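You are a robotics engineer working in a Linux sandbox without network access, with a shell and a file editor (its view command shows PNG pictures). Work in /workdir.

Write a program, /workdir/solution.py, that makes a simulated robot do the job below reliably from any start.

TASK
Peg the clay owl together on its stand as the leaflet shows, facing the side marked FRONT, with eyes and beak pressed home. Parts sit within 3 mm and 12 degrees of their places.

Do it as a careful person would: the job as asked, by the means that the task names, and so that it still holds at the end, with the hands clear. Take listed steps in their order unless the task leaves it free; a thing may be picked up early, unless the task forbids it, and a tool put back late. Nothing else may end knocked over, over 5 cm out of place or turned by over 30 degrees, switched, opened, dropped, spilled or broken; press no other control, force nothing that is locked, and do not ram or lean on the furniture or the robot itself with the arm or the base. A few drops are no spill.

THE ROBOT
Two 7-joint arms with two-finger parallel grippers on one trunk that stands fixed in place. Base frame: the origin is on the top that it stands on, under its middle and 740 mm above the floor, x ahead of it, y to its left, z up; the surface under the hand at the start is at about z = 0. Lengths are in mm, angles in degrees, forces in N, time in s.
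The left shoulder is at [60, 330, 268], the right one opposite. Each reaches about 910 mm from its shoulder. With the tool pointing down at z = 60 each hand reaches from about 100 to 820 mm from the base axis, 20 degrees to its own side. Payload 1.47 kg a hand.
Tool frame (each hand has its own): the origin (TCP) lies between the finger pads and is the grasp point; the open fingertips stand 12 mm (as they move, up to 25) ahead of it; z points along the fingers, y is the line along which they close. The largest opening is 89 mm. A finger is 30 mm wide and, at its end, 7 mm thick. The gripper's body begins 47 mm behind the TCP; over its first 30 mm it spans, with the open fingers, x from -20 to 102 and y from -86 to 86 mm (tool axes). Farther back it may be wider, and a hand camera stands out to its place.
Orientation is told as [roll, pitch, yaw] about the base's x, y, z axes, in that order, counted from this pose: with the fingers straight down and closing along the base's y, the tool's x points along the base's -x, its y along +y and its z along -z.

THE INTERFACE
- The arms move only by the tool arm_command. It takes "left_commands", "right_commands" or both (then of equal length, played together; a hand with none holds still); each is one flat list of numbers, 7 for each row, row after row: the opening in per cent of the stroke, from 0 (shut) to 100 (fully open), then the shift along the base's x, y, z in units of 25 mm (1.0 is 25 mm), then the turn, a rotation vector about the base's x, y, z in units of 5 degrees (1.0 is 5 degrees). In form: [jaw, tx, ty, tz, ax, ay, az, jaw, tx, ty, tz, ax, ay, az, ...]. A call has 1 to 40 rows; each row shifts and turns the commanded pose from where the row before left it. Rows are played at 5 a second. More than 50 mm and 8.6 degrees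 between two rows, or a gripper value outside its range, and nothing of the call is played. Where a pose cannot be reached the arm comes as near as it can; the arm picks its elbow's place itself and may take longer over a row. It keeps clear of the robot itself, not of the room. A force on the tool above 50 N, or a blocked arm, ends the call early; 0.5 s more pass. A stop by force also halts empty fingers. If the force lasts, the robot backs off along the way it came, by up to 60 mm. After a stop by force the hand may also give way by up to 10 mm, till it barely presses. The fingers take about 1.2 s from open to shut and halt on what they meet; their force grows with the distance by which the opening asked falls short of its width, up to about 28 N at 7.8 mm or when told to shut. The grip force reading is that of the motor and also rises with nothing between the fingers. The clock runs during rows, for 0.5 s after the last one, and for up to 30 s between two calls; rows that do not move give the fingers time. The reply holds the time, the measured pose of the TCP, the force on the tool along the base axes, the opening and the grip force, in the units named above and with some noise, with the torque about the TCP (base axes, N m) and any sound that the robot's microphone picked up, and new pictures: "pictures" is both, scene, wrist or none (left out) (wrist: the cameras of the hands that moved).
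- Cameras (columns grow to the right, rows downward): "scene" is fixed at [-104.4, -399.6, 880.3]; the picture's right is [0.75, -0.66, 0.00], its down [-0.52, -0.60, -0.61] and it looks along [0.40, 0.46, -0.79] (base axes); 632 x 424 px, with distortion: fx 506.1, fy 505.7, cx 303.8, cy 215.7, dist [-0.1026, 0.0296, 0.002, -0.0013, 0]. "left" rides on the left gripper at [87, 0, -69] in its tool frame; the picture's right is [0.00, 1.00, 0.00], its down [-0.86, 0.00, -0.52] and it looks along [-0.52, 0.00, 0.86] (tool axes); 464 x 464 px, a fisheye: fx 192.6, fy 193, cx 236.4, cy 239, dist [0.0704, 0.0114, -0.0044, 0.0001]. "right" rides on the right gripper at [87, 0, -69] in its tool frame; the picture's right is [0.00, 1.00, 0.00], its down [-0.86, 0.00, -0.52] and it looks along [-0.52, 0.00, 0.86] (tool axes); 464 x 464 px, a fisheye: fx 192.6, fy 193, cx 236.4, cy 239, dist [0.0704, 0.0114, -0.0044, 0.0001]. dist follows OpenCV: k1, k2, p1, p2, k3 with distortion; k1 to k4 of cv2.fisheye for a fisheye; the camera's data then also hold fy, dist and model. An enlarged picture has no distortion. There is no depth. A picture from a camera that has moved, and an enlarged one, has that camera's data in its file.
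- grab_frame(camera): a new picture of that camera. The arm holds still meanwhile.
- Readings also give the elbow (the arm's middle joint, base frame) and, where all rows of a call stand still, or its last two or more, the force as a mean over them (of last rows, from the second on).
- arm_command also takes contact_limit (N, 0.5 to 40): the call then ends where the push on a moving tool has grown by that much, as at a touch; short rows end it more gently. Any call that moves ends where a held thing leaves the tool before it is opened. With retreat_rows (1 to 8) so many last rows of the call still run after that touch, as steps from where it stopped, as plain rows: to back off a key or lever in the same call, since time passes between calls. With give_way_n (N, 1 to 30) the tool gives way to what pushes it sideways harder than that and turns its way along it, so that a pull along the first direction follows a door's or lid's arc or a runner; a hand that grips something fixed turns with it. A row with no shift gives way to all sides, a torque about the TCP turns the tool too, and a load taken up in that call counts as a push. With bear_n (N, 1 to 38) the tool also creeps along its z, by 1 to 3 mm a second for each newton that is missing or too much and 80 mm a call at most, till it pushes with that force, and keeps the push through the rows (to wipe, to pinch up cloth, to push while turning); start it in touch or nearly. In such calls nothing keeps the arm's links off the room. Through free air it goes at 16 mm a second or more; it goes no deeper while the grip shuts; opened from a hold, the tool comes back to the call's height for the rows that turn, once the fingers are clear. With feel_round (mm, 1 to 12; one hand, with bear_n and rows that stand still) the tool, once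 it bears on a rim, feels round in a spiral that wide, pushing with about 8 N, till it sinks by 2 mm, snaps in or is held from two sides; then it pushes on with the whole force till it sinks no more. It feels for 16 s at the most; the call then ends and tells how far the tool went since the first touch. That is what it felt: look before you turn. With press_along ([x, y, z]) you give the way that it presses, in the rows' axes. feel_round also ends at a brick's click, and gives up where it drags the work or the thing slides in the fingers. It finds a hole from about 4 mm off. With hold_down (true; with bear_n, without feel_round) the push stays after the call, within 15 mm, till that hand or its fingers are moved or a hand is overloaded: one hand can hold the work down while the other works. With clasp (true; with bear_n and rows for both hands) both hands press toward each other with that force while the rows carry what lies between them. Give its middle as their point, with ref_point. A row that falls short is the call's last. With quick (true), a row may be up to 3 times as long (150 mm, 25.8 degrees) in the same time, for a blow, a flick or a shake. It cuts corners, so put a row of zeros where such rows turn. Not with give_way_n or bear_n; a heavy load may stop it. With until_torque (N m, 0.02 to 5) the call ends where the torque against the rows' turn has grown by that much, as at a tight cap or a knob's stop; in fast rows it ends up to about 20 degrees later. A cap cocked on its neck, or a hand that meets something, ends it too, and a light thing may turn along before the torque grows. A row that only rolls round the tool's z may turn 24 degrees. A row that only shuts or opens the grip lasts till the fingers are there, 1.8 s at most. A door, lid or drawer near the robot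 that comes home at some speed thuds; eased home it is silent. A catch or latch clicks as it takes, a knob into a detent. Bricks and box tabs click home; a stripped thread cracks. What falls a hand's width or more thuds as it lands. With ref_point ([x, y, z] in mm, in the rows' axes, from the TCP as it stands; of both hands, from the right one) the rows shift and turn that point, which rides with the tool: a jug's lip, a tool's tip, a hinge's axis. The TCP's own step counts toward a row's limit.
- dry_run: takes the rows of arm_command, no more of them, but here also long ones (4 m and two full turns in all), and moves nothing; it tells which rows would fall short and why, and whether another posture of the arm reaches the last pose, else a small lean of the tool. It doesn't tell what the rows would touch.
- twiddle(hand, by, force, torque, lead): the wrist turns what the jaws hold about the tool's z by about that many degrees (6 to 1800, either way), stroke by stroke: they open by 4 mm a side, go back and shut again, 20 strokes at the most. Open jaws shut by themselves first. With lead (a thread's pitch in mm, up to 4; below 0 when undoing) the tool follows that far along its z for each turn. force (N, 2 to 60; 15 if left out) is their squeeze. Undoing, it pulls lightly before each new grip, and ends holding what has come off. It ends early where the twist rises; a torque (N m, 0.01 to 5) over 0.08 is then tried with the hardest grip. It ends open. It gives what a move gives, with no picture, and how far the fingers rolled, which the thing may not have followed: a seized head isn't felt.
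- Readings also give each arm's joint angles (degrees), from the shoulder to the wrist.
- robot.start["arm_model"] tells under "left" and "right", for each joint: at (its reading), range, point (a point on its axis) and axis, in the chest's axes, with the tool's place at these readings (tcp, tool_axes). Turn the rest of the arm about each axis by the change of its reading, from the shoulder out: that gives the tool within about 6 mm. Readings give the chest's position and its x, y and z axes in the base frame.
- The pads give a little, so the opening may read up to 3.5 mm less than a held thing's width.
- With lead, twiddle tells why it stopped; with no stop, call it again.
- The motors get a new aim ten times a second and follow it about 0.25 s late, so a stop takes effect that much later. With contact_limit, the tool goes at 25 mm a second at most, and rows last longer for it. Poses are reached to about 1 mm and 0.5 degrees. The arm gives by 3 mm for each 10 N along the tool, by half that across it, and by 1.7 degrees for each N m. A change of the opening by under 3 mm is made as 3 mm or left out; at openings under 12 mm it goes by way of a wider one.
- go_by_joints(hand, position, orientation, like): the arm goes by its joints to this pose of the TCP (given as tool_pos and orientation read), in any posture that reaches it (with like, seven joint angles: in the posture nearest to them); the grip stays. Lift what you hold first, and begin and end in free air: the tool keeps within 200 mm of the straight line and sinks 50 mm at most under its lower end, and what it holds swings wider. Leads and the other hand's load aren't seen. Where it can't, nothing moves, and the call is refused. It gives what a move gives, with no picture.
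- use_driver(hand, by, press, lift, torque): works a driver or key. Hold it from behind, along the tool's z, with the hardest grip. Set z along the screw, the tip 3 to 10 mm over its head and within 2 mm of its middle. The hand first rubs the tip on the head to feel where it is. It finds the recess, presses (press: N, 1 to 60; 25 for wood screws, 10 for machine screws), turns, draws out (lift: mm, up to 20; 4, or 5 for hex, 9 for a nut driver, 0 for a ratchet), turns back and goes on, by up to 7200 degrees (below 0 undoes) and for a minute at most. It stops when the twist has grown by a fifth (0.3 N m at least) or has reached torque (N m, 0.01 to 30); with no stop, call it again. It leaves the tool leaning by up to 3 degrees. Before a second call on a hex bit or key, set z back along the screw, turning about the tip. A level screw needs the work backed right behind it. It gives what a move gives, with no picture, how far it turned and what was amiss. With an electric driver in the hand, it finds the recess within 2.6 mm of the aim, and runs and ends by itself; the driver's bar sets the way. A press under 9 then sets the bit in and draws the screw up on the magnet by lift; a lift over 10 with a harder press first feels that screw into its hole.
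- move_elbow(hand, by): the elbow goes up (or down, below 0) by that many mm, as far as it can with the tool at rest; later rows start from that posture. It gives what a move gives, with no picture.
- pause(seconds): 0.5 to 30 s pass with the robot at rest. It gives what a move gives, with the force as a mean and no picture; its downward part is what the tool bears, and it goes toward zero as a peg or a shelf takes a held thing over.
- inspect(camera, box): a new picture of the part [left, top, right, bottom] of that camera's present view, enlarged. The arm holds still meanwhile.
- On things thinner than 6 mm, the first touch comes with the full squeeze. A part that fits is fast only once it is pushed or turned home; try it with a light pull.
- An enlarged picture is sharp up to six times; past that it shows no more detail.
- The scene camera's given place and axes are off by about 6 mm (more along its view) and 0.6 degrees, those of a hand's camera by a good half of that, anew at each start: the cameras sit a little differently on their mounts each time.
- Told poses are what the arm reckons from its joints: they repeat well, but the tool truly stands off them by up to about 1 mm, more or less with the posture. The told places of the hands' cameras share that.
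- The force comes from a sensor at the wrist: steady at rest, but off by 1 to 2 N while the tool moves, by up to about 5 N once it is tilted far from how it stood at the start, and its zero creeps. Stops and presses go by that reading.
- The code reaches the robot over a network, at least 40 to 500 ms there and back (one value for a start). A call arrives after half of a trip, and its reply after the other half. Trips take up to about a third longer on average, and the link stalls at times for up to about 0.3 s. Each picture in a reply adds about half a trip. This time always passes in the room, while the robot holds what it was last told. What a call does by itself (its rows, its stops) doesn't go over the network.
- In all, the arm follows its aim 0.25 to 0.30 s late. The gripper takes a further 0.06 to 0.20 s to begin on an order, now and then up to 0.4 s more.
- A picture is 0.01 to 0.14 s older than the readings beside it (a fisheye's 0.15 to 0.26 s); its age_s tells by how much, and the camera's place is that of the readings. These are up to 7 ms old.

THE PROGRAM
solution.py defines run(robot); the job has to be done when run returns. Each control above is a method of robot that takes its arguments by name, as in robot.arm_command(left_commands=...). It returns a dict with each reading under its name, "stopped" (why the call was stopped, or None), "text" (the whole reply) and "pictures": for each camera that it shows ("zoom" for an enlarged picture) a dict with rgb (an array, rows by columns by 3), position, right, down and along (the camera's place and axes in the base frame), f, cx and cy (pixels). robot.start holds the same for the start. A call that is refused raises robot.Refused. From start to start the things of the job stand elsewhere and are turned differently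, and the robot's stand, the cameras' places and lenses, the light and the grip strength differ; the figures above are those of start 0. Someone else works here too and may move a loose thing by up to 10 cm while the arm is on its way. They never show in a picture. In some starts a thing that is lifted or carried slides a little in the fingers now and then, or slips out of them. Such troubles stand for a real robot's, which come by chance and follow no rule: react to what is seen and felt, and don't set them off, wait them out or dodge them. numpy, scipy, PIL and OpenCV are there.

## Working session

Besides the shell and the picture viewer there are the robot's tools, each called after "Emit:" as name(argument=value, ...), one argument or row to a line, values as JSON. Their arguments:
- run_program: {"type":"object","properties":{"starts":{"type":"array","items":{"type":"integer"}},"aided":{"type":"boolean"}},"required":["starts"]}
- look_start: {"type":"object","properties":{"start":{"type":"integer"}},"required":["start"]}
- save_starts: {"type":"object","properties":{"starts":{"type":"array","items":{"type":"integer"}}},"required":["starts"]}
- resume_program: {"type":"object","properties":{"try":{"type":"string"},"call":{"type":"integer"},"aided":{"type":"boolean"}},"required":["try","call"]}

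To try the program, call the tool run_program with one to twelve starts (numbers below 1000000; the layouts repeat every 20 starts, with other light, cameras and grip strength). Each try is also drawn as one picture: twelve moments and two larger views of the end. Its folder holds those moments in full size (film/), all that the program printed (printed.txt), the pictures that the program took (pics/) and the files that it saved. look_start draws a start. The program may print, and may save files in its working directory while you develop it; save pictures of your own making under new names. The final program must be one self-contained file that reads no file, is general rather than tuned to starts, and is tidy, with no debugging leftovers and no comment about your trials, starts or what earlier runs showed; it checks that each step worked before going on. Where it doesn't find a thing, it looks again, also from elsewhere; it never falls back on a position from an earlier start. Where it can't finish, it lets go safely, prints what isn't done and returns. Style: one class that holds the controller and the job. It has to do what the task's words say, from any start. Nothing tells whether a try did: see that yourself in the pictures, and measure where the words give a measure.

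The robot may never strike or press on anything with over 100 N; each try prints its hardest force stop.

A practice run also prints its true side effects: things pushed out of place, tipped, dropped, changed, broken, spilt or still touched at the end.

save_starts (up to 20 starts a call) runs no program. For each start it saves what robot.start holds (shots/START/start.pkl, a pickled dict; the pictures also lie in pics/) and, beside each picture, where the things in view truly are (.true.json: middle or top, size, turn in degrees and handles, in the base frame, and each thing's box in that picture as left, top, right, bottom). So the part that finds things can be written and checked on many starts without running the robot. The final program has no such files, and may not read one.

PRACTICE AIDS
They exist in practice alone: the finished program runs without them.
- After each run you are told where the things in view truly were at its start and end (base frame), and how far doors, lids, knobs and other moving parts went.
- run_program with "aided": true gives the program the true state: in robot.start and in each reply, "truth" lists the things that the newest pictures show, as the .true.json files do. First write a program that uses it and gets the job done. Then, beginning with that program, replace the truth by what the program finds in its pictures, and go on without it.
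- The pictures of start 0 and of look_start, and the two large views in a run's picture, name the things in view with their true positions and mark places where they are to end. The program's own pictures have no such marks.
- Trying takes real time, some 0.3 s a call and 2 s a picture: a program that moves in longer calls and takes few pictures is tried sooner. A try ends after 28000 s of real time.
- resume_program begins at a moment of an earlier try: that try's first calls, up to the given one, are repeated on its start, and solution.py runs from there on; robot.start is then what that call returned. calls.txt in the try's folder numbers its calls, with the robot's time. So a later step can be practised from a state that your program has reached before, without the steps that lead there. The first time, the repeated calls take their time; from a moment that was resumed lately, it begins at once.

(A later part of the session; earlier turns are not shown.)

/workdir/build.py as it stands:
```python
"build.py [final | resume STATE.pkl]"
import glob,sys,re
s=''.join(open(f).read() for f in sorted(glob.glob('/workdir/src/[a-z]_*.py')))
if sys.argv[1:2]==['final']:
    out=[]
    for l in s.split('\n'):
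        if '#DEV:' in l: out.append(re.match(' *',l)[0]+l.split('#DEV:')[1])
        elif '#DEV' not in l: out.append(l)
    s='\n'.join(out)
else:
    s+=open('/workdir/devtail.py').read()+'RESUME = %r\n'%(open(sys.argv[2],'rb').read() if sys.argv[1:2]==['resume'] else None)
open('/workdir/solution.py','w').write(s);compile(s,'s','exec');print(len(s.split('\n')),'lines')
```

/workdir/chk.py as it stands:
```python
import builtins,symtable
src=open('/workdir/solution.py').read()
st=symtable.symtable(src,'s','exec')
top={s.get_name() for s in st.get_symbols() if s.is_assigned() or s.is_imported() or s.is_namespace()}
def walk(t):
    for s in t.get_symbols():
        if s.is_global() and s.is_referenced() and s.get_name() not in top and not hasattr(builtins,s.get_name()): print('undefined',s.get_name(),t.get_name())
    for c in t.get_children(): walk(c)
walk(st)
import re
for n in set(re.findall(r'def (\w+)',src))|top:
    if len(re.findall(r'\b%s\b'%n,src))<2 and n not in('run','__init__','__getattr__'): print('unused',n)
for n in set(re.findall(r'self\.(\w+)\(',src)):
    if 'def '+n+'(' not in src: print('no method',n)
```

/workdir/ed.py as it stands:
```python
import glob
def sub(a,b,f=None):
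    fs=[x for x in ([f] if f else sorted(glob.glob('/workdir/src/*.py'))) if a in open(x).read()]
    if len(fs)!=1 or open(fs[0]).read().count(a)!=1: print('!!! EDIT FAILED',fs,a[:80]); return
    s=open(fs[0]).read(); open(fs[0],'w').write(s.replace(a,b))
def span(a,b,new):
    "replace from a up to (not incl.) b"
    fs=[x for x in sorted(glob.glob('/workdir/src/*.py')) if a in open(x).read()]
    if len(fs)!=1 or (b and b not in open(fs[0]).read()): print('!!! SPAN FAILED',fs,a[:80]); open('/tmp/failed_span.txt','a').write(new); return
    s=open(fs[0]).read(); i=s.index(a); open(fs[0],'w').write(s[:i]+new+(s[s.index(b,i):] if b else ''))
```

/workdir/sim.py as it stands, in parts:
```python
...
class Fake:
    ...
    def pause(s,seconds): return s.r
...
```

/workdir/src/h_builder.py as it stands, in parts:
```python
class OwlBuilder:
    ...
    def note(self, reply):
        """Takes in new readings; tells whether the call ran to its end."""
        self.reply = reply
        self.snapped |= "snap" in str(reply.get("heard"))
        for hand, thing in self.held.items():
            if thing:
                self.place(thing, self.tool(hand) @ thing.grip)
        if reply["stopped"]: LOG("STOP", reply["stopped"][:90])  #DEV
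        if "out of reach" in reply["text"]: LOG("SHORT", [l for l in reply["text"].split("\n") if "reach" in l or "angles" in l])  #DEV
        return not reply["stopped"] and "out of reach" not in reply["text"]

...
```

Emit:
resume_program(
  try="018_start16",
  call=91,
  aided=true,
)

```text
start 16: the program ran to its end; ended at 2166 s after 687 calls; force stops 0; side effects: none; picture: runs/024_start16/film.png
truly, at the start (base frame, mm): owl body middle [173.0, 83.0, 33.0], turned -6.0 degrees; owl head middle [259.0, 184.0, 20.0], turned -96.0 degrees; ear tuft middle [502.0, -327.0, 6.0], turned 137.0 degrees; owl foot middle [439.0, -365.0, 24.0], turned 27.0 degrees; owl wing middle [178.0, -36.0, 6.0], turned 44.0 degrees; ear tuft middle [175.0, -85.0, 6.0], turned 70.0 degrees; owl foot middle [495.0, -63.0, 8.0], turned 66.0 degrees; owl wing middle [327.0, 270.0, 6.0], turned 157.0 degrees; owl tail middle [124.0, -201.0, 6.0], turned -44.0 degrees; owl eye middle [394.0, -332.0, 21.0], turned -63.0 degrees; owl eye middle [439.0, -441.0, 11.0], turned 94.0 degrees; owl beak middle [435.0, -310.0, 26.0], turned -63.0 degrees; low peg block middle [402.0, -299.0, 11.0], turned -63.0 degrees; tall peg block middle [423.0, 150.0, 27.0], turned -90.0 degrees; owl leaflet middle [627.0, -119.0, 133.0], turned -90.0 degrees
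truly, at the end (base frame, mm): owl body middle [360.0, -50.0, 69.0], turned -89.0 degrees; owl head middle [363.0, -50.0, 122.0], turned -89.0 degrees; ear tuft middle [361.0, -64.0, 146.0], turned 91.0 degrees; owl foot middle [322.0, -33.0, 37.0], turned -110.0 degrees; owl wing middle [360.0, -26.0, 73.0], turned 91.0 degrees; ear tuft middle [360.0, -36.0, 146.0], turned 91.0 degrees; owl foot middle [323.0, -67.0, 37.0], turned -70.0 degrees; owl wing middle [361.0, -74.0, 73.0], turned -89.0 degrees; owl tail middle [394.0, -50.0, 46.0], turned -90.0 degrees; owl eye middle [342.0, -38.0, 126.0], turned 91.0 degrees; owl eye middle [342.0, -62.0, 126.0], turned 91.0 degrees; owl beak middle [338.0, -50.0, 111.0], turned 91.0 degrees; low peg block middle [401.0, -298.0, 11.0], turned -63.0 degrees; tall peg block middle [423.0, 150.0, 27.0], turned -90.0 degrees; owl leaflet middle [627.0, -119.0, 133.0], turned -90.0 degrees
The owl is pegged together.
```

```bash
cd /workdir; head -50 runs/024_start16/log.txt | cut -c1-170 | tr -s ' '; python3 sm.py 024 | cut -c1-700; grep load runs/024_start16/log.txt
```

```text
 0 c1 ==== STEP 0 foot clock 242.6
 6 c1 PLAN foot right direct 5.3 [ 439.09 -365.19 23.11] tilts [1.0, 0.0] origin [-0. 0. 26.99] 20
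 17 c7 refit foot 1 [(0.98, 140)] [0.14 0.78 0.11] 0.10284374599055222
 20 c9 down [ 0.06 0.37 -0.6 ] [-0.3, 0.4, -0.3]
 22 c10 width 20.1 [-0.1, 0.4, -0.1] 28.2
 27 c12 load 1.69
 30 c13 STOP stopped in row 5 (right hand): the force on the tool changed by as much as was asked; the 
 33 c14 HOLD (13.262338550611279, array([ 0.33, -0.55, -0.77]), array([ 0.66, -27.17, 32.11]))
 53 c20 bearing [-0.8 2.6 6.4] [ 0.41 -0.38 -2. ]
 56 c21 bearing [-1.4 4.7 12.5] [ 0.51 -0.48 -2. ]
 60 c22 bearing [-2.8 7.9 18. ] [ 0.41 -0.48 -2. ]
 64 c23 bearing [-2.7 7.8 20.8] [ 0.41 -0.38 -2. ]
 67 c24 bearing [-2.5 6.8 22.7] [ 0.31 -0.28 -2.1 ]
 76 c27 down [ 0.2 0. -0.51] [-0.1, 0.2, -0.2]
 80 c28 width 20.1 [-0.4, 0.0, 0.1] 28.1
 88 c29 ease 0.5 [ 2.2 -0.7 -8.1] [-2.3 5.4 22. ] 20.1
 96 c30 ease 0.9 [ 2.5 -1.4 -10.4] [-2.2 5. 21.8] 20.1
 105 c31 ease 1.1 [ 2.2 -1.5 -12.2] [-2.3 4.5 21.5] 20.1
 112 c32 ease 1.5 [ 1.5 -1.7 -11.1] [-2.4 4.7 21.6] 20.1
 120 c33 ease 2.0 [ 0.3 -2.1 -13.2] [-2.1 4.4 21.3] 20.1
 127 c34 ease 2.5 [ -0.3 -1.6 -13.9] [-1.1 3.1 20.8] 20.1
 133 c35 ease 3.0 [ -0.4 -1.5 -12.4] [-1.1 3.1 20.7] 20.1
 139 c36 ease 3.3 [ -0.7 -1.3 -10.9] [-1.2 2.9 20.7] 20.1
 145 c37 ease 3.7 [ -0.8 -1.4 -10.4] [-0.8 2.1 20.5] 20.1
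 152 c38 ease 4.1 [ -0.6 -1.3 -11.3] [-0.8 1.9 20.4] 20.1
 160 c39 ease 4.5 [ -0.4 -0.8 -11.3] [-0.7 1. 19.9] 20.1
 166 c40 ease 4.9 [ -0.2 -0.4 -13.3] [-0.5 1.2 20.3] 20.1
 173 c41 ease 5.4 [ -0.5 0.1 -11.9] [-0.5 1.1 20. ] 20.1
 182 c44 down [ 0.1 0.2 -0.45] [-0.4, 0.3, 0.1]
 185 c45 width 19.8 [0.4, -1.9, -0.2] 28.1
 192 c46 ease 0.5 [ 3. -1. -6.7] [-0.6 1.2 20.1] 19.8
 200 c47 ease 1.4 [ 2.1 -1.1 -9.9] [-1. 1.3 20.1] 19.8
 207 c48 ease 2.6 [ -1.9 2.9 -13.8] [ 0.3 -0.9 19.1] 19.8
 215 c49 ease 3.3 [ -3.3 3. -10.4] [ 0.7 -1.6 18.5] 20.1
 223 c50 ease 4.8 [-4.3 4. -8.3] [ 1.2 -1.9 18.3] 19.8
 232 c51 ease 6.4 [-3.7 5.5 -7.8] [ 1.3 -2.1 18.4] 19.8
 241 c54 down [ 0.3 -1.1 -0.35] [-0.3, 0.8, -0.4]
 244 c55 width 19.8 [0.5, 1.2, 2.2] 27.9
 252 c56 ease 2.4 [-0.8 4.4 -2.8] [ 1. -2. 18.4] 19.4
 260 c57 ease 3.5 [-0.4 4.1 -6.6] [ 0.7 -2.2 18.3] 18.2
 268 c58 ease 4.8 [-1. 4.8 -8.7] [ 0.2 -2.3 18.4] 18.2
 275 c59 ease 5.3 [-1.5 4.6 -9.8] [ 0.4 -2.1 18.4] 17.9
 284 c62 down [ 3.4 -0.1 1.45] [-0.3, 0.6, -0.1]
 300 c70 forget foot
 312 c78 spots [(array([ 447., -377., 30.]), 'orange', 358, 2), (array([ 451., -356., 18.]), 'grey', 426, 2), (array([ 451., -294., 18.]), 'grey', 260, 2), (array([
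 322 c86 examine [ 446.76 -377.29 30.25] orange 358 2 ('foot', 0.96, array([ 442.97, -373.99, 30.09]), 39, 21.6)
 328 c86 PLAN foot right direct 6.9 [ 442.97 -373.99 30.09] tilts [39.0, 0.0] origin [ 5. 0. 24.99] 20
 337 c92 refit foot 1 [(0.93, 147)] [ 0.17 0.55 -0.16] 0.06237718145455487
 341 c94 down [-0.78 0.65 0.57] [0.3, 0.6, -0.2]
 342 c95 width 18.6 [0.2, 0.5, -0.3] 28.0
== 024_start16 
 c1 0 foot: R-direct5 forget-foot R-direct7 d3 o o p1 S0.1 
 c118 1 foot: R-lay19 d- lay@c131 forget-foot L-direct11 d6 o o p4 S0.6 
 c315 5 wing: R-direct4 d3 o!gap PASS d3 o o p-0 S0.2 
 c592 11 tuft: R-lay29 d- lay@c604 forget-tuft L-pass18 PASS d2 o o p0 S0.1 S-0.4 S-0.3 S-0.3 S-0.7 S0.3 S0.2 S-0.4 S0.6 S0.5 S0.3 S0.2 S0.2
  27 c12   load 1.69
1093 c424   load -0.09
1393 c516   load -0.04
```

```bash
cd /workdir; python3 build.py; python3 chk.py; python3 sm.py 018 | grep -vE "forget-beak|forget-foot.*LOST" | cut -c1-420
```

```text
2560 lines
unused orientation_of
== 018_start6 
 c134 1 foot: R-lay19 d- lay@c146 forget-foot L-direct13 d8 o nr o p1 S0.2 
 c297 4 wing: L-direct2 d3 o o p10 (0,1,1) p0 S0.0 
 c333 5 wing: R-direct4 d4 nr nr nr NOSTAGE@c348 d10 nr nr nr NOSTAGE@c351 d16 nr nr nr NOSTAGE@c354 d23 nr nr nr NOSTAGE@c357 PASS d3 o o p-0 S0.1 
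 c502 9 beak: L-direct11 fit0.55@c514 d4 o o p1 h20 S0.7 
 c586 11 tuft: R-pass17 PASS d1 o o p10 (1,1,4) p-0 S0.1 STRAIGHTEN@c637 S-0.6 S-0.4 S-0.3 S-0.3 S-0.6 S0.4 S0.3 S-0.5 S0.4 S0.4 S0.3 S0.1 S0.2
== 018_start14 
 c101 0 foot: L-direct8 fit0.60@c113 d5 o o p2 S-0.1 
 c133 1 foot: R-pass15 PASS fit0.64@c160 d1 o o p0 S-0.1 
 c182 2 tail: R-pass14 nr nr nr R-pass15 PASS d0 nr o nr o p0 S-0.2 
 c340 6 head: L-direct3 d1 o o p14 (0,-0,0) p-0 S-0.3 
 c492 10 tuft: L-pass11 PASS d0 QERR@c524 o o p0 S0.1 
 c544 11 tuft: L-pass17 PASS d0 o o p0 S0.1 STRAIGHTEN@c593 S-0.1 S-0.3 S-0.2 S-0.0 S-0.1 S0.2 S0.3 S-0.1 S0.5 S0.5 S0.2 S0.1 S0.2
== 018_start15 
 c117 1 foot: R-lay19 fit0.62@c128 d- lay@c128 forget-foot L-direct12 d6 o o p10 (0,-0,0) p1 S0.3 
 c393 7 eye: L-direct8 QERR@c396 d0 o o p1 h20 S0.4 
 c552 11 tuft: L-pass16 fit0.00@c559 forget-tuft R-pass16 PASS d1 o o p0 S0.1 S-0.3 S-0.3 S-0.3 S-0.7 S0.1 S0.6 S-0.2 S0.6 S0.5 hidden@c634 UNSEEN@c634 S0.4 S0.2 S0.2
== 018_start16 
 c1465 1 foot:
== 018_start17 nr 
 c342 6 head: R-direct1 nr nr nr d1 o o p-0 S-0.1 
 c378 7 eye: R-direct10 d1 o o p1 h20 fit0.61@c413 S-0.2 
== 018_start18 
 c105 0 foot: R-lay19 d- lay@c117 forget-foot R-direct9 d4 o o p1 S0.0 
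 c170 1 foot: L-lay20 d- lay@c184 forget-foot R-direct13 d10 nr fit0.62@c224 o nr nr o p1 S-0.2 
 c470 9 beak: L-direct11 fit0.51@c477 d3 o o p1 h20 S0.2 
 c554 11 tuft: R-pass18 PASS d1 o o p-0 S0.1 STRAIGHTEN@c603 S-0.6 S-0.3 S-0.1 S-0.2 S-0.3 S-0.2 S0.1 S-0.5 S0.5 S0.3 S0.2 S0.0 S0.1
== 018_start19 nr nr 
 c123 1 foot: L-makeshift47 nr d- lay@c137 forget-foot L-pass16 PASS fit0.63@c190 d2 o o p0 S-0.5 
 c263 3 body: L-direct1 STOP@c274[nd): the held thing left the tool; the commanded pose i] fit0.10@c275 d- lay@c275 forget-body R-direct3 d1 o o p0 S-0.5 
 c371 5 wing: R-pass11 PASS d1 o nr o p11 (-2,1,4) p1 S0.2 
 c502 8 eye: R-direct11 nr nr nr nr R-direct12 d1 o o p1 h20 S0.5 
```

```bash
cd /workdir; cat > e1.py <<'E'
from ed import *
sub('''        self.reply = reply
        self.snapped |=''','''        self.reply = self.robot.pause(seconds=1.5) if "left the tool" in str(reply["stopped"]) else reply
        self.snapped |=''')
sub('''"""Takes in new readings; tells whether the call ran to its end."""''','''"""Takes in new readings (after a slip, once the jaws have shut); tells whether the call ran to its end."""''')
E
PYTHONPATH=. python3 e1.py; python3 build.py; python3 chk.py
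```

```text
2560 lines
unused orientation_of
```

Emit:
run_program(
  starts=[117,116,100,101,102,103,104,105,107,108,109,110],
  aided=true,
)

```text
start 117: the program ran to its end; ended at 1407 s after 641 calls; force stops 0; side effects: none; picture: runs/025_start117/film.png
truly, at the start (base frame, mm): owl body middle [190.0, 217.0, 33.0], turned 18.0 degrees; owl head middle [231.0, 341.0, 20.0], turned -95.0 degrees; ear tuft middle [156.0, 134.0, 6.0], turned 58.0 degrees; owl foot middle [316.0, -106.0, 12.0], turned -138.0 degrees; owl wing middle [74.0, 127.0, 6.0], turned -44.0 degrees; ear tuft middle [109.0, -175.0, 6.0], turned 71.0 degrees; owl foot middle [383.0, -138.0, 8.0], turned -86.0 degrees; owl wing middle [102.0, 189.0, 6.0], turned -177.0 degrees; owl tail middle [305.0, -205.0, 6.0], turned -125.0 degrees; owl eye middle [200.0, -209.0, 21.0], turned -85.0 degrees; owl eye middle [205.0, -259.0, 21.0], turned -85.0 degrees; owl beak middle [247.0, -205.0, 26.0], turned -85.0 degrees; owl leaflet middle [483.0, 132.0, 133.0], turned -91.0 degrees; tall peg block middle [323.0, 250.0, 27.0], turned -90.0 degrees; low peg block middle [220.0, -182.0, 11.0], turned -85.0 degrees
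truly, at the end (base frame, mm): owl body middle [260.0, 50.0, 69.0], turned -90.0 degrees; owl head middle [263.0, 50.0, 122.0], turned -90.0 degrees; ear tuft middle [260.0, 36.0, 146.0], turned -89.0 degrees; owl foot middle [223.0, 33.0, 37.0], turned -70.0 degrees; owl wing middle [261.0, 27.0, 73.0], turned -90.0 degrees; ear tuft middle [260.0, 64.0, 146.0], turned -88.0 degrees; owl foot middle [223.0, 67.0, 37.0], turned -110.0 degrees; owl wing middle [261.0, 74.0, 73.0], turned 90.0 degrees; owl tail middle [294.0, 50.0, 46.0], turned 90.0 degrees; owl eye middle [242.0, 38.0, 126.0], turned -90.0 degrees; owl eye middle [242.0, 62.0, 126.0], turned 91.0 degrees; owl beak middle [238.0, 50.0, 111.0], turned -90.0 degrees; tall peg block middle [323.0, 250.0, 27.0], turned -90.0 degrees; owl leaflet middle [483.0, 132.0, 133.0], turned -91.0 degrees
The owl is pegged together.

start 116: the program ran to its end; ended at 2211 s after 931 calls; force stops 0; side effects: none; picture: runs/025_start116/film.png
truly, at the start (base frame, mm): owl body middle [173.0, 83.0, 33.0], turned -6.0 degrees; owl head middle [259.0, 184.0, 20.0], turned -96.0 degrees; ear tuft middle [502.0, -327.0, 6.0], turned 137.0 degrees; owl foot middle [439.0, -365.0, 24.0], turned 27.0 degrees; owl wing middle [178.0, -36.0, 6.0], turned 44.0 degrees; ear tuft middle [175.0, -85.0, 6.0], turned 70.0 degrees; owl foot middle [495.0, -63.0, 8.0], turned 66.0 degrees; owl wing middle [327.0, 270.0, 6.0], turned 157.0 degrees; owl tail middle [124.0, -201.0, 6.0], turned -44.0 degrees; owl eye middle [394.0, -332.0, 21.0], turned -63.0 degrees; owl eye middle [439.0, -441.0, 11.0], turned 94.0 degrees; owl beak middle [435.0, -310.0, 26.0], turned -63.0 degrees; owl leaflet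 middle [627.0, -119.0, 133.0], turned -90.0 degrees; tall peg block middle [423.0, 150.0, 27.0], turned -90.0 degrees; low peg block middle [402.0, -299.0, 11.0], turned -63.0 degrees
truly, at the end (base frame, mm): owl body middle [360.0, -50.0, 69.0], turned -90.0 degrees; owl head middle [363.0, -50.0, 122.0], turned -88.0 degrees; ear tuft middle [361.0, -63.0, 146.0], turned -88.0 degrees; owl foot middle [322.0, -33.0, 37.0], turned -110.0 degrees; owl wing middle [361.0, -73.0, 73.0], turned -90.0 degrees; ear tuft middle [360.0, -37.0, 146.0], turned 93.0 degrees; owl foot middle [322.0, -67.0, 37.0], turned -70.0 degrees; owl wing middle [360.0, -26.0, 73.0], turned 90.0 degrees; owl tail middle [394.0, -50.0, 46.0], turned -90.0 degrees; owl eye middle [341.0, -39.0, 126.0], turned -88.0 degrees; owl eye middle [342.0, -63.0, 126.0], turned 92.0 degrees; owl beak middle [338.0, -51.0, 111.0], turned -88.0 degrees; tall peg block middle [423.0, 150.0, 27.0], turned -90.0 degrees; low peg block middle [401.0, -300.0, 11.0], turned -62.0 degrees
The owl is pegged together.

start 100: the program ran to its end; ended at 1445 s after 669 calls; force stops 0; side effects: none; picture: runs/025_start100/film.png
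truly, at the start (base frame, mm): owl body middle [307.0, 199.0, 33.0], turned 78.0 degrees; owl head middle [203.0, 206.0, 20.0], turned -68.0 degrees; ear tuft middle [467.0, -15.0, 6.0], turned -44.0 degrees; owl foot middle [471.0, 174.0, 8.0], turned -81.0 degrees; owl wing middle [513.0, 382.0, 6.0], turned -160.0 degrees; ear tuft middle [180.0, -306.0, 6.0], turned 5.0 degrees; owl foot middle [297.0, -208.0, 8.0], turned 119.0 degrees; owl wing middle [160.0, 75.0, 6.0], turned 119.0 degrees; owl tail middle [249.0, -97.0, 6.0], turned 86.0 degrees; owl eye middle [365.0, -234.0, 21.0], turned -83.0 degrees; owl eye middle [371.0, -283.0, 21.0], turned -83.0 degrees; owl beak middle [412.0, -228.0, 26.0], turned -83.0 degrees; tall peg block middle [423.0, 250.0, 27.0], turned -90.0 degrees; owl leaflet middle [625.0, 82.0, 133.0], turned -90.0 degrees; low peg block middle [384.0, -206.0, 11.0], turned -83.0 degrees
truly, at the end (base frame, mm): owl body middle [360.0, 50.0, 69.0], turned -90.0 degrees; owl head middle [363.0, 50.0, 122.0], turned -90.0 degrees; ear tuft middle [360.0, 64.0, 146.0], turned 90.0 degrees; owl foot middle [323.0, 33.0, 37.0], turned -69.0 degrees; owl wing middle [360.0, 26.0, 73.0], turned -92.0 degrees; ear tuft middle [360.0, 36.0, 146.0], turned -91.0 degrees; owl foot middle [322.0, 67.0, 37.0], turned -110.0 degrees; owl wing middle [360.0, 73.0, 73.0], turned 90.0 degrees; owl tail middle [394.0, 50.0, 46.0], turned -91.0 degrees; owl eye middle [342.0, 62.0, 126.0], turned 90.0 degrees; owl eye middle [342.0, 38.0, 126.0], turned -90.0 degrees; owl beak middle [338.0, 50.0, 111.0], turned -90.0 degrees; tall peg block middle [423.0, 250.0, 27.0], turned -90.0 degrees; low peg block middle [384.0, -206.0, 11.0], turned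 -83.0 degrees
The owl is pegged together.

start 101: the program did not end by itself; ended at 615 s after 259 calls; force stops 0; side effects: ow body is still touched; picture: runs/025_start101/film.png
truly, at the start (base frame, mm): owl body middle [398.0, 326.0, 33.0], turned -21.0 degrees; owl head middle [288.0, 205.0, 20.0], turned -102.0 degrees; ear tuft middle [437.0, 120.0, 6.0], turned 174.0 degrees; owl foot middle [470.0, 54.0, 8.0], turned -116.0 degrees; owl wing middle [498.0, 135.0, 6.0], turned 109.0 degrees; ear tuft middle [150.0, 13.0, 6.0], turned -8.0 degrees; owl foot middle [244.0, -2.0, 8.0], turned 114.0 degrees; owl wing middle [102.0, 33.0, 6.0], turned -80.0 degrees; owl tail middle [215.0, -181.0, 6.0], turned -37.0 degrees; owl eye middle [308.0, -246.0, 21.0], turned -88.0 degrees; owl eye middle [447.0, -431.0, 11.0], turned -73.0 degrees; owl beak middle [355.0, -244.0, 26.0], turned -88.0 degrees; tall peg block middle [423.0, 200.0, 27.0], turned -90.0 degrees; low peg block middle [329.0, -220.0, 11.0], turned -88.0 degrees; owl leaflet middle [629.0, 0.0, 133.0], turned -90.0 degrees
truly, at the end (base frame, mm): owl body middle [360.0, 0.0, 157.0], turned -90.0 degrees; owl head middle [288.0, 205.0, 20.0], turned -102.0 degrees; ear tuft middle [437.0, 120.0, 6.0], turned 174.0 degrees; owl foot middle [323.0, 17.0, 37.0], turned -111.0 degrees; owl wing middle [498.0, 135.0, 6.0], turned 109.0 degrees; ear tuft middle [150.0, 13.0, 6.0], turned -8.0 degrees; owl foot middle [322.0, -17.0, 37.0], turned -70.0 degrees; owl wing middle [102.0, 33.0, 6.0], turned -80.0 degrees; owl tail middle [394.0, 0.0, 46.0], turned -90.0 degrees; owl eye middle [308.0, -246.0, 21.0], turned -88.0 degrees; owl beak middle [355.0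, -244.0, 26.0], turned -88.0 degrees; low peg block middle [329.0, -220.0, 11.0], turned -88.0 degrees; tall peg block middle [423.0, 200.0, 27.0], turned -90.0 degrees; owl leaflet middle [629.0, 0.0, 133.0], turned -90.0 degrees

start 102: the program ran to its end; ended at 1297 s after 624 calls; force stops 0; side effects: none; picture: runs/025_start102/film.png
truly, at the start (base frame, mm): owl body middle [160.0, -42.0, 33.0], turned 89.0 degrees; owl head middle [228.0, 141.0, 20.0], turned -60.0 degrees; ear tuft middle [320.0, 119.0, 6.0], turned 128.0 degrees; owl foot middle [310.0, -163.0, 8.0], turned 69.0 degrees; owl wing middle [324.0, 30.0, 20.0], turned 66.0 degrees; ear tuft middle [434.0, -445.0, 6.0], turned 93.0 degrees; owl foot middle [210.0, -88.0, 8.0], turned -125.0 degrees; owl wing middle [395.0, -275.0, 6.0], turned 153.0 degrees; owl tail middle [428.0, -255.0, 6.0], turned -3.0 degrees; owl eye middle [205.0, -335.0, 21.0], turned -77.0 degrees; owl eye middle [207.0, -458.0, 7.0], turned -108.0 degrees; owl beak middle [251.0, -325.0, 26.0], turned -77.0 degrees; owl leaflet middle [612.0, -83.0, 133.0], turned -89.0 degrees; tall peg block middle [423.0, 150.0, 27.0], turned -90.0 degrees; low peg block middle [221.0, -306.0, 11.0], turned -77.0 degrees
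truly, at the end (base frame, mm): owl body middle [360.0, -50.0, 69.0], turned -90.0 degrees; owl head middle [363.0, -50.0, 122.0], turned -90.0 degrees; ear tuft middle [360.0, -64.0, 146.0], turned -89.0 degrees; owl foot middle [322.0, -33.0, 37.0], turned -110.0 degrees; owl wing middle [360.0, -73.0, 73.0], turned -90.0 degrees; ear tuft middle [360.0, -37.0, 146.0], turned -89.0 degrees; owl foot middle [322.0, -67.0, 37.0], turned -71.0 degrees; owl wing middle [360.0, -26.0, 73.0], turned 90.0 degrees; owl tail middle [394.0, -50.0, 46.0], turned 90.0 degrees; owl eye middle [342.0, -39.0, 126.0], turned -90.0 degrees; owl eye middle [342.0, -62.0, 126.0], turned -90.0 degrees; owl beak middle [338.0, -51.0, 111.0], turned -90.0 degrees; low peg block middle [221.0, -306.0, 11.0], turned -77.0 degrees; tall peg block middle [423.0, 150.0, 27.0], turned -90.0 degrees
The owl is pegged together.

start 103: the program did not end by itself; ended at 540 s after 270 calls; force stops 0; side effects: ow body is still touched; picture: runs/025_start103/film.png
truly, at the start (base frame, mm): owl body middle [463.0, 293.0, 33.0], turned -52.0 degrees; owl head middle [167.0, 144.0, 20.0], turned -115.0 degrees; ear tuft middle [167.0, -116.0, 6.0], turned 11.0 degrees; owl foot middle [367.0, -126.0, 8.0], turned -113.0 degrees; owl wing middle [220.0, 25.0, 7.0], turned 119.0 degrees; ear tuft middle [194.0, -60.0, 6.0], turned -24.0 degrees; owl foot middle [457.0, -309.0, 8.0], turned 87.0 degrees; owl wing middle [252.0, 235.0, 6.0], turned 174.0 degrees; owl tail middle [327.0, -409.0, 6.0], turned -99.0 degrees; owl eye middle [268.0, -275.0, 21.0], turned -90.0 degrees; owl eye middle [143.0, -424.0, 11.0], turned 48.0 degrees; owl beak middle [315.0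, -275.0, 26.0], turned -90.0 degrees; low peg block middle [290.0, -250.0, 11.0], turned -90.0 degrees; owl leaflet middle [536.0, -35.0, 133.0], turned -86.0 degrees; tall peg block middle [373.0, 200.0, 27.0], turned -90.0 degrees
truly, at the end (base frame, mm): owl body middle [310.0, 0.0, 157.0], turned -90.0 degrees; owl head middle [167.0, 144.0, 20.0], turned -115.0 degrees; ear tuft middle [167.0, -116.0, 6.0], turned 11.0 degrees; owl foot middle [272.0, 17.0, 37.0], turned -110.0 degrees; owl wing middle [220.0, 25.0, 7.0], turned 119.0 degrees; ear tuft middle [194.0, -60.0, 6.0], turned -24.0 degrees; owl foot middle [273.0, -17.0, 37.0], turned -71.0 degrees; owl wing middle [252.0, 235.0, 6.0], turned 174.0 degrees; owl tail middle [344.0, 0.0, 46.0], turned 89.0 degrees; owl eye middle [268.0, -275.0, 21.0], turned -90.0 degrees; owl beak middle [315.0, -275.0, 26.0], turned -90.0 degrees; low peg block middle [290.0, -250.0, 11.0], turned -90.0 degrees; owl leaflet middle [536.0, -35.0, 133.0], turned -86.0 degrees; tall peg block middle [373.0, 200.0, 27.0], turned -90.0 degrees

start 104: the program did not end by itself; ended at 247 s after 117 calls; force stops 0; side effects: ow foot0 is still touched; picture: runs/025_start104/film.png
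truly, at the start (base frame, mm): owl body middle [144.0, 64.0, 33.0], turned 68.0 degrees; owl head middle [191.0, 328.0, 20.0], turned -91.0 degrees; ear tuft middle [389.0, -216.0, 6.0], turned -167.0 degrees; owl foot middle [415.0, -268.0, 8.0], turned 86.0 degrees; owl wing middle [501.0, 123.0, 8.0], turned -155.0 degrees; ear tuft middle [411.0, -68.0, 6.0], turned 163.0 degrees; owl foot middle [252.0, -36.0, 8.0], turned -67.0 degrees; owl wing middle [247.0, 72.0, 6.0], turned 38.0 degrees; owl tail middle [505.0, -369.0, 6.0], turned -63.0 degrees; owl eye middle [233.0, -197.0, 21.0], turned -109.0 degrees; owl eye middle [376.0, -306.0, 11.0], turned -102.0 degrees; owl beak middle [277.0, -212.0, 26.0], turned -109.0 degrees; low peg block middle [261.0, -180.0, 11.0], turned -109.0 degrees; owl leaflet middle [629.0, 50.0, 133.0], turned -90.0 degrees; tall peg block middle [423.0, 250.0, 27.0], turned -90.0 degrees
truly, at the end (base frame, mm): owl body middle [144.0, 64.0, 33.0], turned 68.0 degrees; owl head middle [191.0, 328.0, 20.0], turned -91.0 degrees; ear tuft middle [389.0, -216.0, 6.0], turned -167.0 degrees; owl foot middle [416.0, -267.0, 95.0], turned 85.0 degrees; owl wing middle [501.0, 123.0, 8.0], turned -155.0 degrees; ear tuft middle [411.0, -68.0, 6.0], turned 163.0 degrees; owl foot middle [252.0, -36.0, 8.0], turned -67.0 degrees; owl wing middle [247.0, 72.0, 6.0], turned 38.0 degrees; owl tail middle [505.0, -369.0, 6.0], turned -63.0 degrees; owl eye middle [233.0, -197.0, 21.0], turned -109.0 degrees; owl eye middle [376.0, -306.0, 11.0], turned -102.0 degrees; owl beak middle [277.0, -212.0, 26.0], turned -109.0 degrees; low peg block middle [261.0, -180.0, 11.0], turned -109.0 degrees; owl leaflet middle [629.0, 50.0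, 133.0], turned -90.0 degrees; tall peg block middle [423.0, 250.0, 27.0], turned -90.0 degrees

start 105: the program ran to its end; ended at 1824 s after 764 calls; force stops 0; side effects: none; picture: runs/025_start105/film.png
truly, at the start (base frame, mm): owl body middle [115.0, 131.0, 33.0], turned 47.0 degrees; owl head middle [195.0, 288.0, 20.0], turned -63.0 degrees; ear tuft middle [299.0, -129.0, 6.0], turned -115.0 degrees; owl foot middle [175.0, 21.0, 8.0], turned 124.0 degrees; owl wing middle [173.0, 497.0, 6.0], turned -116.0 degrees; ear tuft middle [377.0, -91.0, 6.0], turned -50.0 degrees; owl foot middle [450.0, 134.0, 12.0], turned -97.0 degrees; owl wing middle [368.0, -13.0, 6.0], turned -70.0 degrees; owl tail middle [205.0, 188.0, 6.0], turned -48.0 degrees; owl eye middle [125.0, -169.0, 21.0], turned -111.0 degrees; owl eye middle [215.0, -337.0, 11.0], turned 97.0 degrees; owl beak middle [168.0, -186.0, 26.0], turned -111.0 degrees; tall peg block middle [373.0, 300.0, 27.0], turned -90.0 degrees; owl leaflet middle [579.0, 90.0, 133.0], turned -90.0 degrees; low peg block middle [154.0, -154.0, 11.0], turned -111.0 degrees
truly, at the end (base frame, mm): owl body middle [310.0, 100.0, 69.0], turned -91.0 degrees; owl head middle [313.0, 100.0, 122.0], turned -90.0 degrees; ear tuft middle [310.0, 87.0, 146.0], turned 90.0 degrees; owl foot middle [273.0, 83.0, 37.0], turned -70.0 degrees; owl wing middle [310.0, 123.0, 73.0], turned 89.0 degrees; ear tuft middle [310.0, 114.0, 146.0], turned -89.0 degrees; owl foot middle [273.0, 117.0, 37.0], turned -110.0 degrees; owl wing middle [309.0, 76.0, 73.0], turned -93.0 degrees; owl tail middle [344.0, 100.0, 46.0], turned 90.0 degrees; owl eye middle [292.0, 88.0, 126.0],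 turned 90.0 degrees; owl eye middle [292.0, 112.0, 126.0], turned 90.0 degrees; owl beak middle [288.0, 100.0, 111.0], turned 90.0 degrees; tall peg block middle [373.0, 300.0, 27.0], turned -90.0 degrees; owl leaflet middle [579.0, 90.0, 133.0], turned -90.0 degrees
The owl is pegged together.

start 107: the program ran to its end; ended at 1498 s after 675 calls; force stops 0; side effects: none; picture: runs/025_start107/film.png
truly, at the start (base frame, mm): owl body middle [212.0, 156.0, 33.0], turned -12.0 degrees; owl head middle [189.0, 326.0, 20.0], turned -83.0 degrees; ear tuft middle [282.0, -43.0, 6.0], turned -123.0 degrees; owl foot middle [492.0, -137.0, 8.0], turned 31.0 degrees; owl wing middle [439.0, 143.0, 6.0], turned 16.0 degrees; ear tuft middle [473.0, 42.0, 6.0], turned 131.0 degrees; owl foot middle [409.0, 169.0, 12.0], turned 76.0 degrees; owl wing middle [425.0, 362.0, 6.0], turned -51.0 degrees; owl tail middle [216.0, 75.0, 6.0], turned 10.0 degrees; owl eye middle [325.0, -224.0, 21.0], turned -76.0 degrees; owl eye middle [319.0, -371.0, 11.0], turned -125.0 degrees; owl beak middle [371.0, -212.0, 26.0], turned -76.0 degrees; low peg block middle [341.0, -194.0, 11.0], turned -76.0 degrees; tall peg block middle [423.0, 250.0, 27.0], turned -90.0 degrees; owl leaflet middle [625.0, 35.0, 133.0], turned -92.0 degrees
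truly, at the end (base frame, mm): owl body middle [360.0, 50.0, 69.0], turned -90.0 degrees; owl head middle [363.0, 50.0, 122.0], turned -90.0 degrees; ear tuft middle [360.0, 37.0, 146.0], turned -89.0 degrees; owl foot middle [323.0, 33.0, 37.0], turned -70.0 degrees; owl wing middle [360.0, 27.0, 73.0], turned -92.0 degrees; ear tuft middle [360.0, 64.0, 146.0], turned -89.0 degrees; owl foot middle [323.0, 67.0, 37.0], turned -110.0 degrees; owl wing middle [360.0, 74.0, 73.0], turned 90.0 degrees; owl tail middle [394.0, 50.0, 46.0], turned -90.0 degrees; owl eye middle [342.0, 62.0, 126.0], turned 90.0 degrees; owl eye middle [342.0, 38.0, 126.0], turned 90.0 degrees; owl beak middle [338.0, 50.0, 111.0], turned -90.0 degrees; tall peg block middle [423.0, 250.0, 27.0], turned -90.0 degrees
The owl is pegged together.

start 108: the program ran to its end; ended at 1397 s after 600 calls; force stops 0; side effects: none; picture: runs/025_start108/film.png
truly, at the start (base frame, mm): owl body middle [245.0, 190.0, 33.0], turned 179.0 degrees; owl head middle [231.0, 319.0, 20.0], turned -100.0 degrees; ear tuft middle [464.0, -59.0, 6.0], turned 92.0 degrees; owl foot middle [230.0, -12.0, 8.0], turned -159.0 degrees; owl wing middle [442.0, 11.0, 20.0], turned 38.0 degrees; ear tuft middle [343.0, -102.0, 6.0], turned -107.0 degrees; owl foot middle [162.0, 64.0, 8.0], turned -177.0 degrees; owl wing middle [207.0, 84.0, 6.0], turned 101.0 degrees; owl tail middle [444.0, -121.0, 6.0], turned 26.0 degrees; owl eye middle [217.0, -198.0, 21.0], turned -83.0 degrees; owl eye middle [173.0, -366.0, 11.0], turned 17.0 degrees; owl beak middle [264.0, -192.0, 26.0], turned -83.0 degrees; tall peg block middle [423.0, 250.0, 27.0], turned -90.0 degrees;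 low peg block middle [236.0, -170.0, 11.0], turned -83.0 degrees; owl leaflet middle [623.0, 76.0, 133.0], turned -92.0 degrees
truly, at the end (base frame, mm): owl body middle [360.0, 50.0, 69.0], turned -91.0 degrees; owl head middle [363.0, 50.0, 122.0], turned -91.0 degrees; ear tuft middle [360.0, 36.0, 146.0], turned 87.0 degrees; owl foot middle [323.0, 67.0, 37.0], turned -109.0 degrees; owl wing middle [360.0, 74.0, 73.0], turned 89.0 degrees; ear tuft middle [361.0, 63.0, 146.0], turned 88.0 degrees; owl foot middle [323.0, 33.0, 37.0], turned -70.0 degrees; owl wing middle [359.0, 27.0, 73.0], turned -92.0 degrees; owl tail middle [394.0, 50.0, 46.0], turned -89.0 degrees; owl eye middle [342.0, 62.0, 126.0], turned 89.0 degrees; owl eye middle [342.0, 39.0, 126.0], turned 89.0 degrees; owl beak middle [338.0, 51.0, 111.0], turned -91.0 degrees; low peg block middle [237.0, -170.0, 11.0], turned -83.0 degrees
The owl is pegged together.

start 109: the program ran to its end; ended at 1543 s after 619 calls; force stops 0; side effects: none; picture: runs/025_start109/film.png
truly, at the start (base frame, mm): owl body middle [223.0, 57.0, 33.0], turned -96.0 degrees; owl head middle [268.0, 372.0, 20.0], turned -69.0 degrees; ear tuft middle [482.0, 127.0, 6.0], turned 62.0 degrees; owl foot middle [238.0, -347.0, 8.0], turned -177.0 degrees; owl wing middle [211.0, 172.0, 6.0], turned -58.0 degrees; ear tuft middle [134.0, 14.0, 6.0], turned 170.0 degrees; owl foot middle [447.0, -123.0, 8.0], turned -13.0 degrees; owl wing middle [248.0, -42.0, 6.0], turned 145.0 degrees; owl tail middle [177.0, -103.0, 6.0], turned 94.0 degrees; owl eye middle [318.0, -225.0, 21.0], turned -90.0 degrees; owl eye middle [318.0, -275.0, 21.0], turned -90.0 degrees;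 owl beak middle [365.0, -225.0, 26.0], turned -90.0 degrees; owl leaflet middle [625.0, 60.0, 133.0], turned -90.0 degrees; tall peg block middle [423.0, 250.0, 27.0], turned -90.0 degrees; low peg block middle [340.0, -200.0, 11.0], turned -90.0 degrees
truly, at the end (base frame, mm): owl body middle [360.0, 50.0, 69.0], turned -91.0 degrees; owl head middle [363.0, 50.0, 122.0], turned -89.0 degrees; ear tuft middle [360.0, 64.0, 146.0], turned 91.0 degrees; owl foot middle [322.0, 33.0, 37.0], turned -70.0 degrees; owl wing middle [360.0, 26.0, 73.0], turned -91.0 degrees; ear tuft middle [360.0, 37.0, 146.0], turned 90.0 degrees; owl foot middle [323.0, 67.0, 37.0], turned -110.0 degrees; owl wing middle [361.0, 74.0, 73.0], turned 90.0 degrees; owl tail middle [394.0, 50.0, 46.0], turned -90.0 degrees; owl eye middle [342.0, 38.0, 126.0], turned 91.0 degrees; owl eye middle [342.0, 61.0, 126.0], turned 91.0 degrees; owl beak middle [338.0, 50.0, 111.0], turned -89.0 degrees; low peg block middle [340.0, -200.0, 11.0], turned -90.0 degrees
The owl is pegged together.

start 110: the program ran to its end; ended at 1644 s after 692 calls; force stops 0; side effects: none; picture: runs/025_start110/film.png
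truly, at the start (base frame, mm): owl body middle [106.0, -15.0, 33.0], turned 35.0 degrees; owl head middle [269.0, 302.0, 20.0], turned -103.0 degrees; ear tuft middle [293.0, 88.0, 8.0], turned -88.0 degrees; owl foot middle [408.0, -68.0, 12.0], turned 104.0 degrees; owl wing middle [399.0, 91.0, 8.0], turned 71.0 degrees; ear tuft middle [63.0, -148.0, 6.0], turned 175.0 degrees; owl foot middle [428.0, 1.0, 8.0], turned 152.0 degrees; owl wing middle [180.0, 216.0, 6.0], turned 155.0 degrees; owl tail middle [190.0, -130.0, 6.0], turned 46.0 degrees; owl eye middle [306.0, -245.0, 21.0], turned -78.0 degrees; owl eye middle [241.0, -403.0, 11.0], turned 177.0 degrees; owl beak middle [352.0, -236.0, 26.0], turned -78.0 degrees; low peg block middle [323.0, -216.0, 11.0], turned -78.0 degrees; owl leaflet middle [569.0, -34.0, 133.0], turned -94.0 degrees; tall peg block middle [373.0, 200.0, 27.0], turned -90.0 degrees
truly, at the end (base frame, mm): owl body middle [310.0, 0.0, 69.0], turned -91.0 degrees; owl head middle [313.0, 0.0, 122.0], turned -88.0 degrees; ear tuft middle [311.0, -13.0, 146.0], turned -88.0 degrees; owl foot middle [273.0, 17.0, 37.0], turned -110.0 degrees; owl wing middle [310.0, -23.0, 73.0], turned -91.0 degrees; ear tuft middle [310.0, 14.0, 146.0], turned 91.0 degrees; owl foot middle [273.0, -17.0, 37.0], turned -70.0 degrees; owl wing middle [311.0, 24.0, 73.0], turned 90.0 degrees; owl tail middle [344.0, 0.0, 46.0], turned -90.0 degrees; owl eye middle [292.0, -12.0, 126.0], turned 92.0 degrees; owl eye middle [292.0, 11.0, 126.0], turned 92.0 degrees; owl beak middle [288.0, 0.0, 111.0], turned 92.0 degrees; tall peg block middle [373.0, 200.0, 27.0], turned -90.0 degrees; low peg block middle [323.0, -217.0, 11.0], turned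 -79.0 degrees; owl leaflet middle [569.0, -34.0, 133.0], turned -94.0 degrees
The owl is pegged together.
```

```bash
cd /workdir; ls runs | tail -15; for s in 101 103 104; do echo == $s; ls runs/025_start$s; tail -5 runs/025_start$s/printed.txt | cut -c1-300; tail -4 runs/025_start$s/log.txt | cut -c1-300; tail -3 runs/025_start$s/calls.txt | cut -c1-300; done; free -m
```

```text
022_start16
023_start16
024_start16
025_start100
025_start101
025_start102
025_start103
025_start104
025_start105
025_start107
025_start108
025_start109
025_start110
025_start116
025_start117
== 101
calls.txt
dbg
film
film.png
log.txt
pics
printed.txt
solution.py
state0.pkl
state1.pkl
state2.pkl
state3.pkl
 641 c248   refit body 1 [(0.93, 332)] [-0.   -0.09 -0.3 ] 0.09171539122201608
 642 c248   deliver left (0.6, array([-0.5 ,  0.  , -0.87])) None
 664 c257   refit body 2 [(0.93, 412), (0.93, 84)] [-0.27  0.02 -0.02] 0.11796299174961053
 664 c257   off [-1.12  0.47  7.03] 0.07375196494335277 gap 4.0
257 612.2 s inspect
258 614.3 s arm_command
259 614.7 s inspect
== 103
calls.txt
dbg
film
film.png
log.txt
pics
printed.txt
solution.py
state0.pkl
state1.pkl
state2.pkl
state3.pkl
 638 c261   deliver left (14.9, array([-0.5 ,  0.01, -0.87])) None
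 648 c268   refit body 2 [(0.92, 408), (0.98, 104)] [-0.12  0.06  0.02] 0.10954023159564129
 648 c268   off [-0.64 -0.88  6.9 ] 0.6834411146122962 gap 1.1
 656 c270 no route right 141 22
268 537.7 s inspect
269 539.4 s arm_command
270 539.5 s inspect
== 104
calls.txt
dbg
film
film.png
log.txt
pics
printed.txt
solution.py
state0.pkl
 311 c113   down [-0.18  0.05  0.38] [-0.3, -0.4, 0.7]
 312 c114   width 19.2 [-0.2, -0.7, 0.8] 27.6
 316 c117   refit foot 1 [(0.68, 136)] [ 0.21 -0.    0.15] 1.2106561554739064
 316 c117   deliver right (3.6, array([ 0.02,  0.01, -1.  ])) None
115 245.3 s arm_command
116 246.8 s arm_command
117 246.9 s inspect
               total        used        free      shared  buff/cache   available
Mem:            3984         335        3702          13         140        3648
Swap:              0           0           0
```

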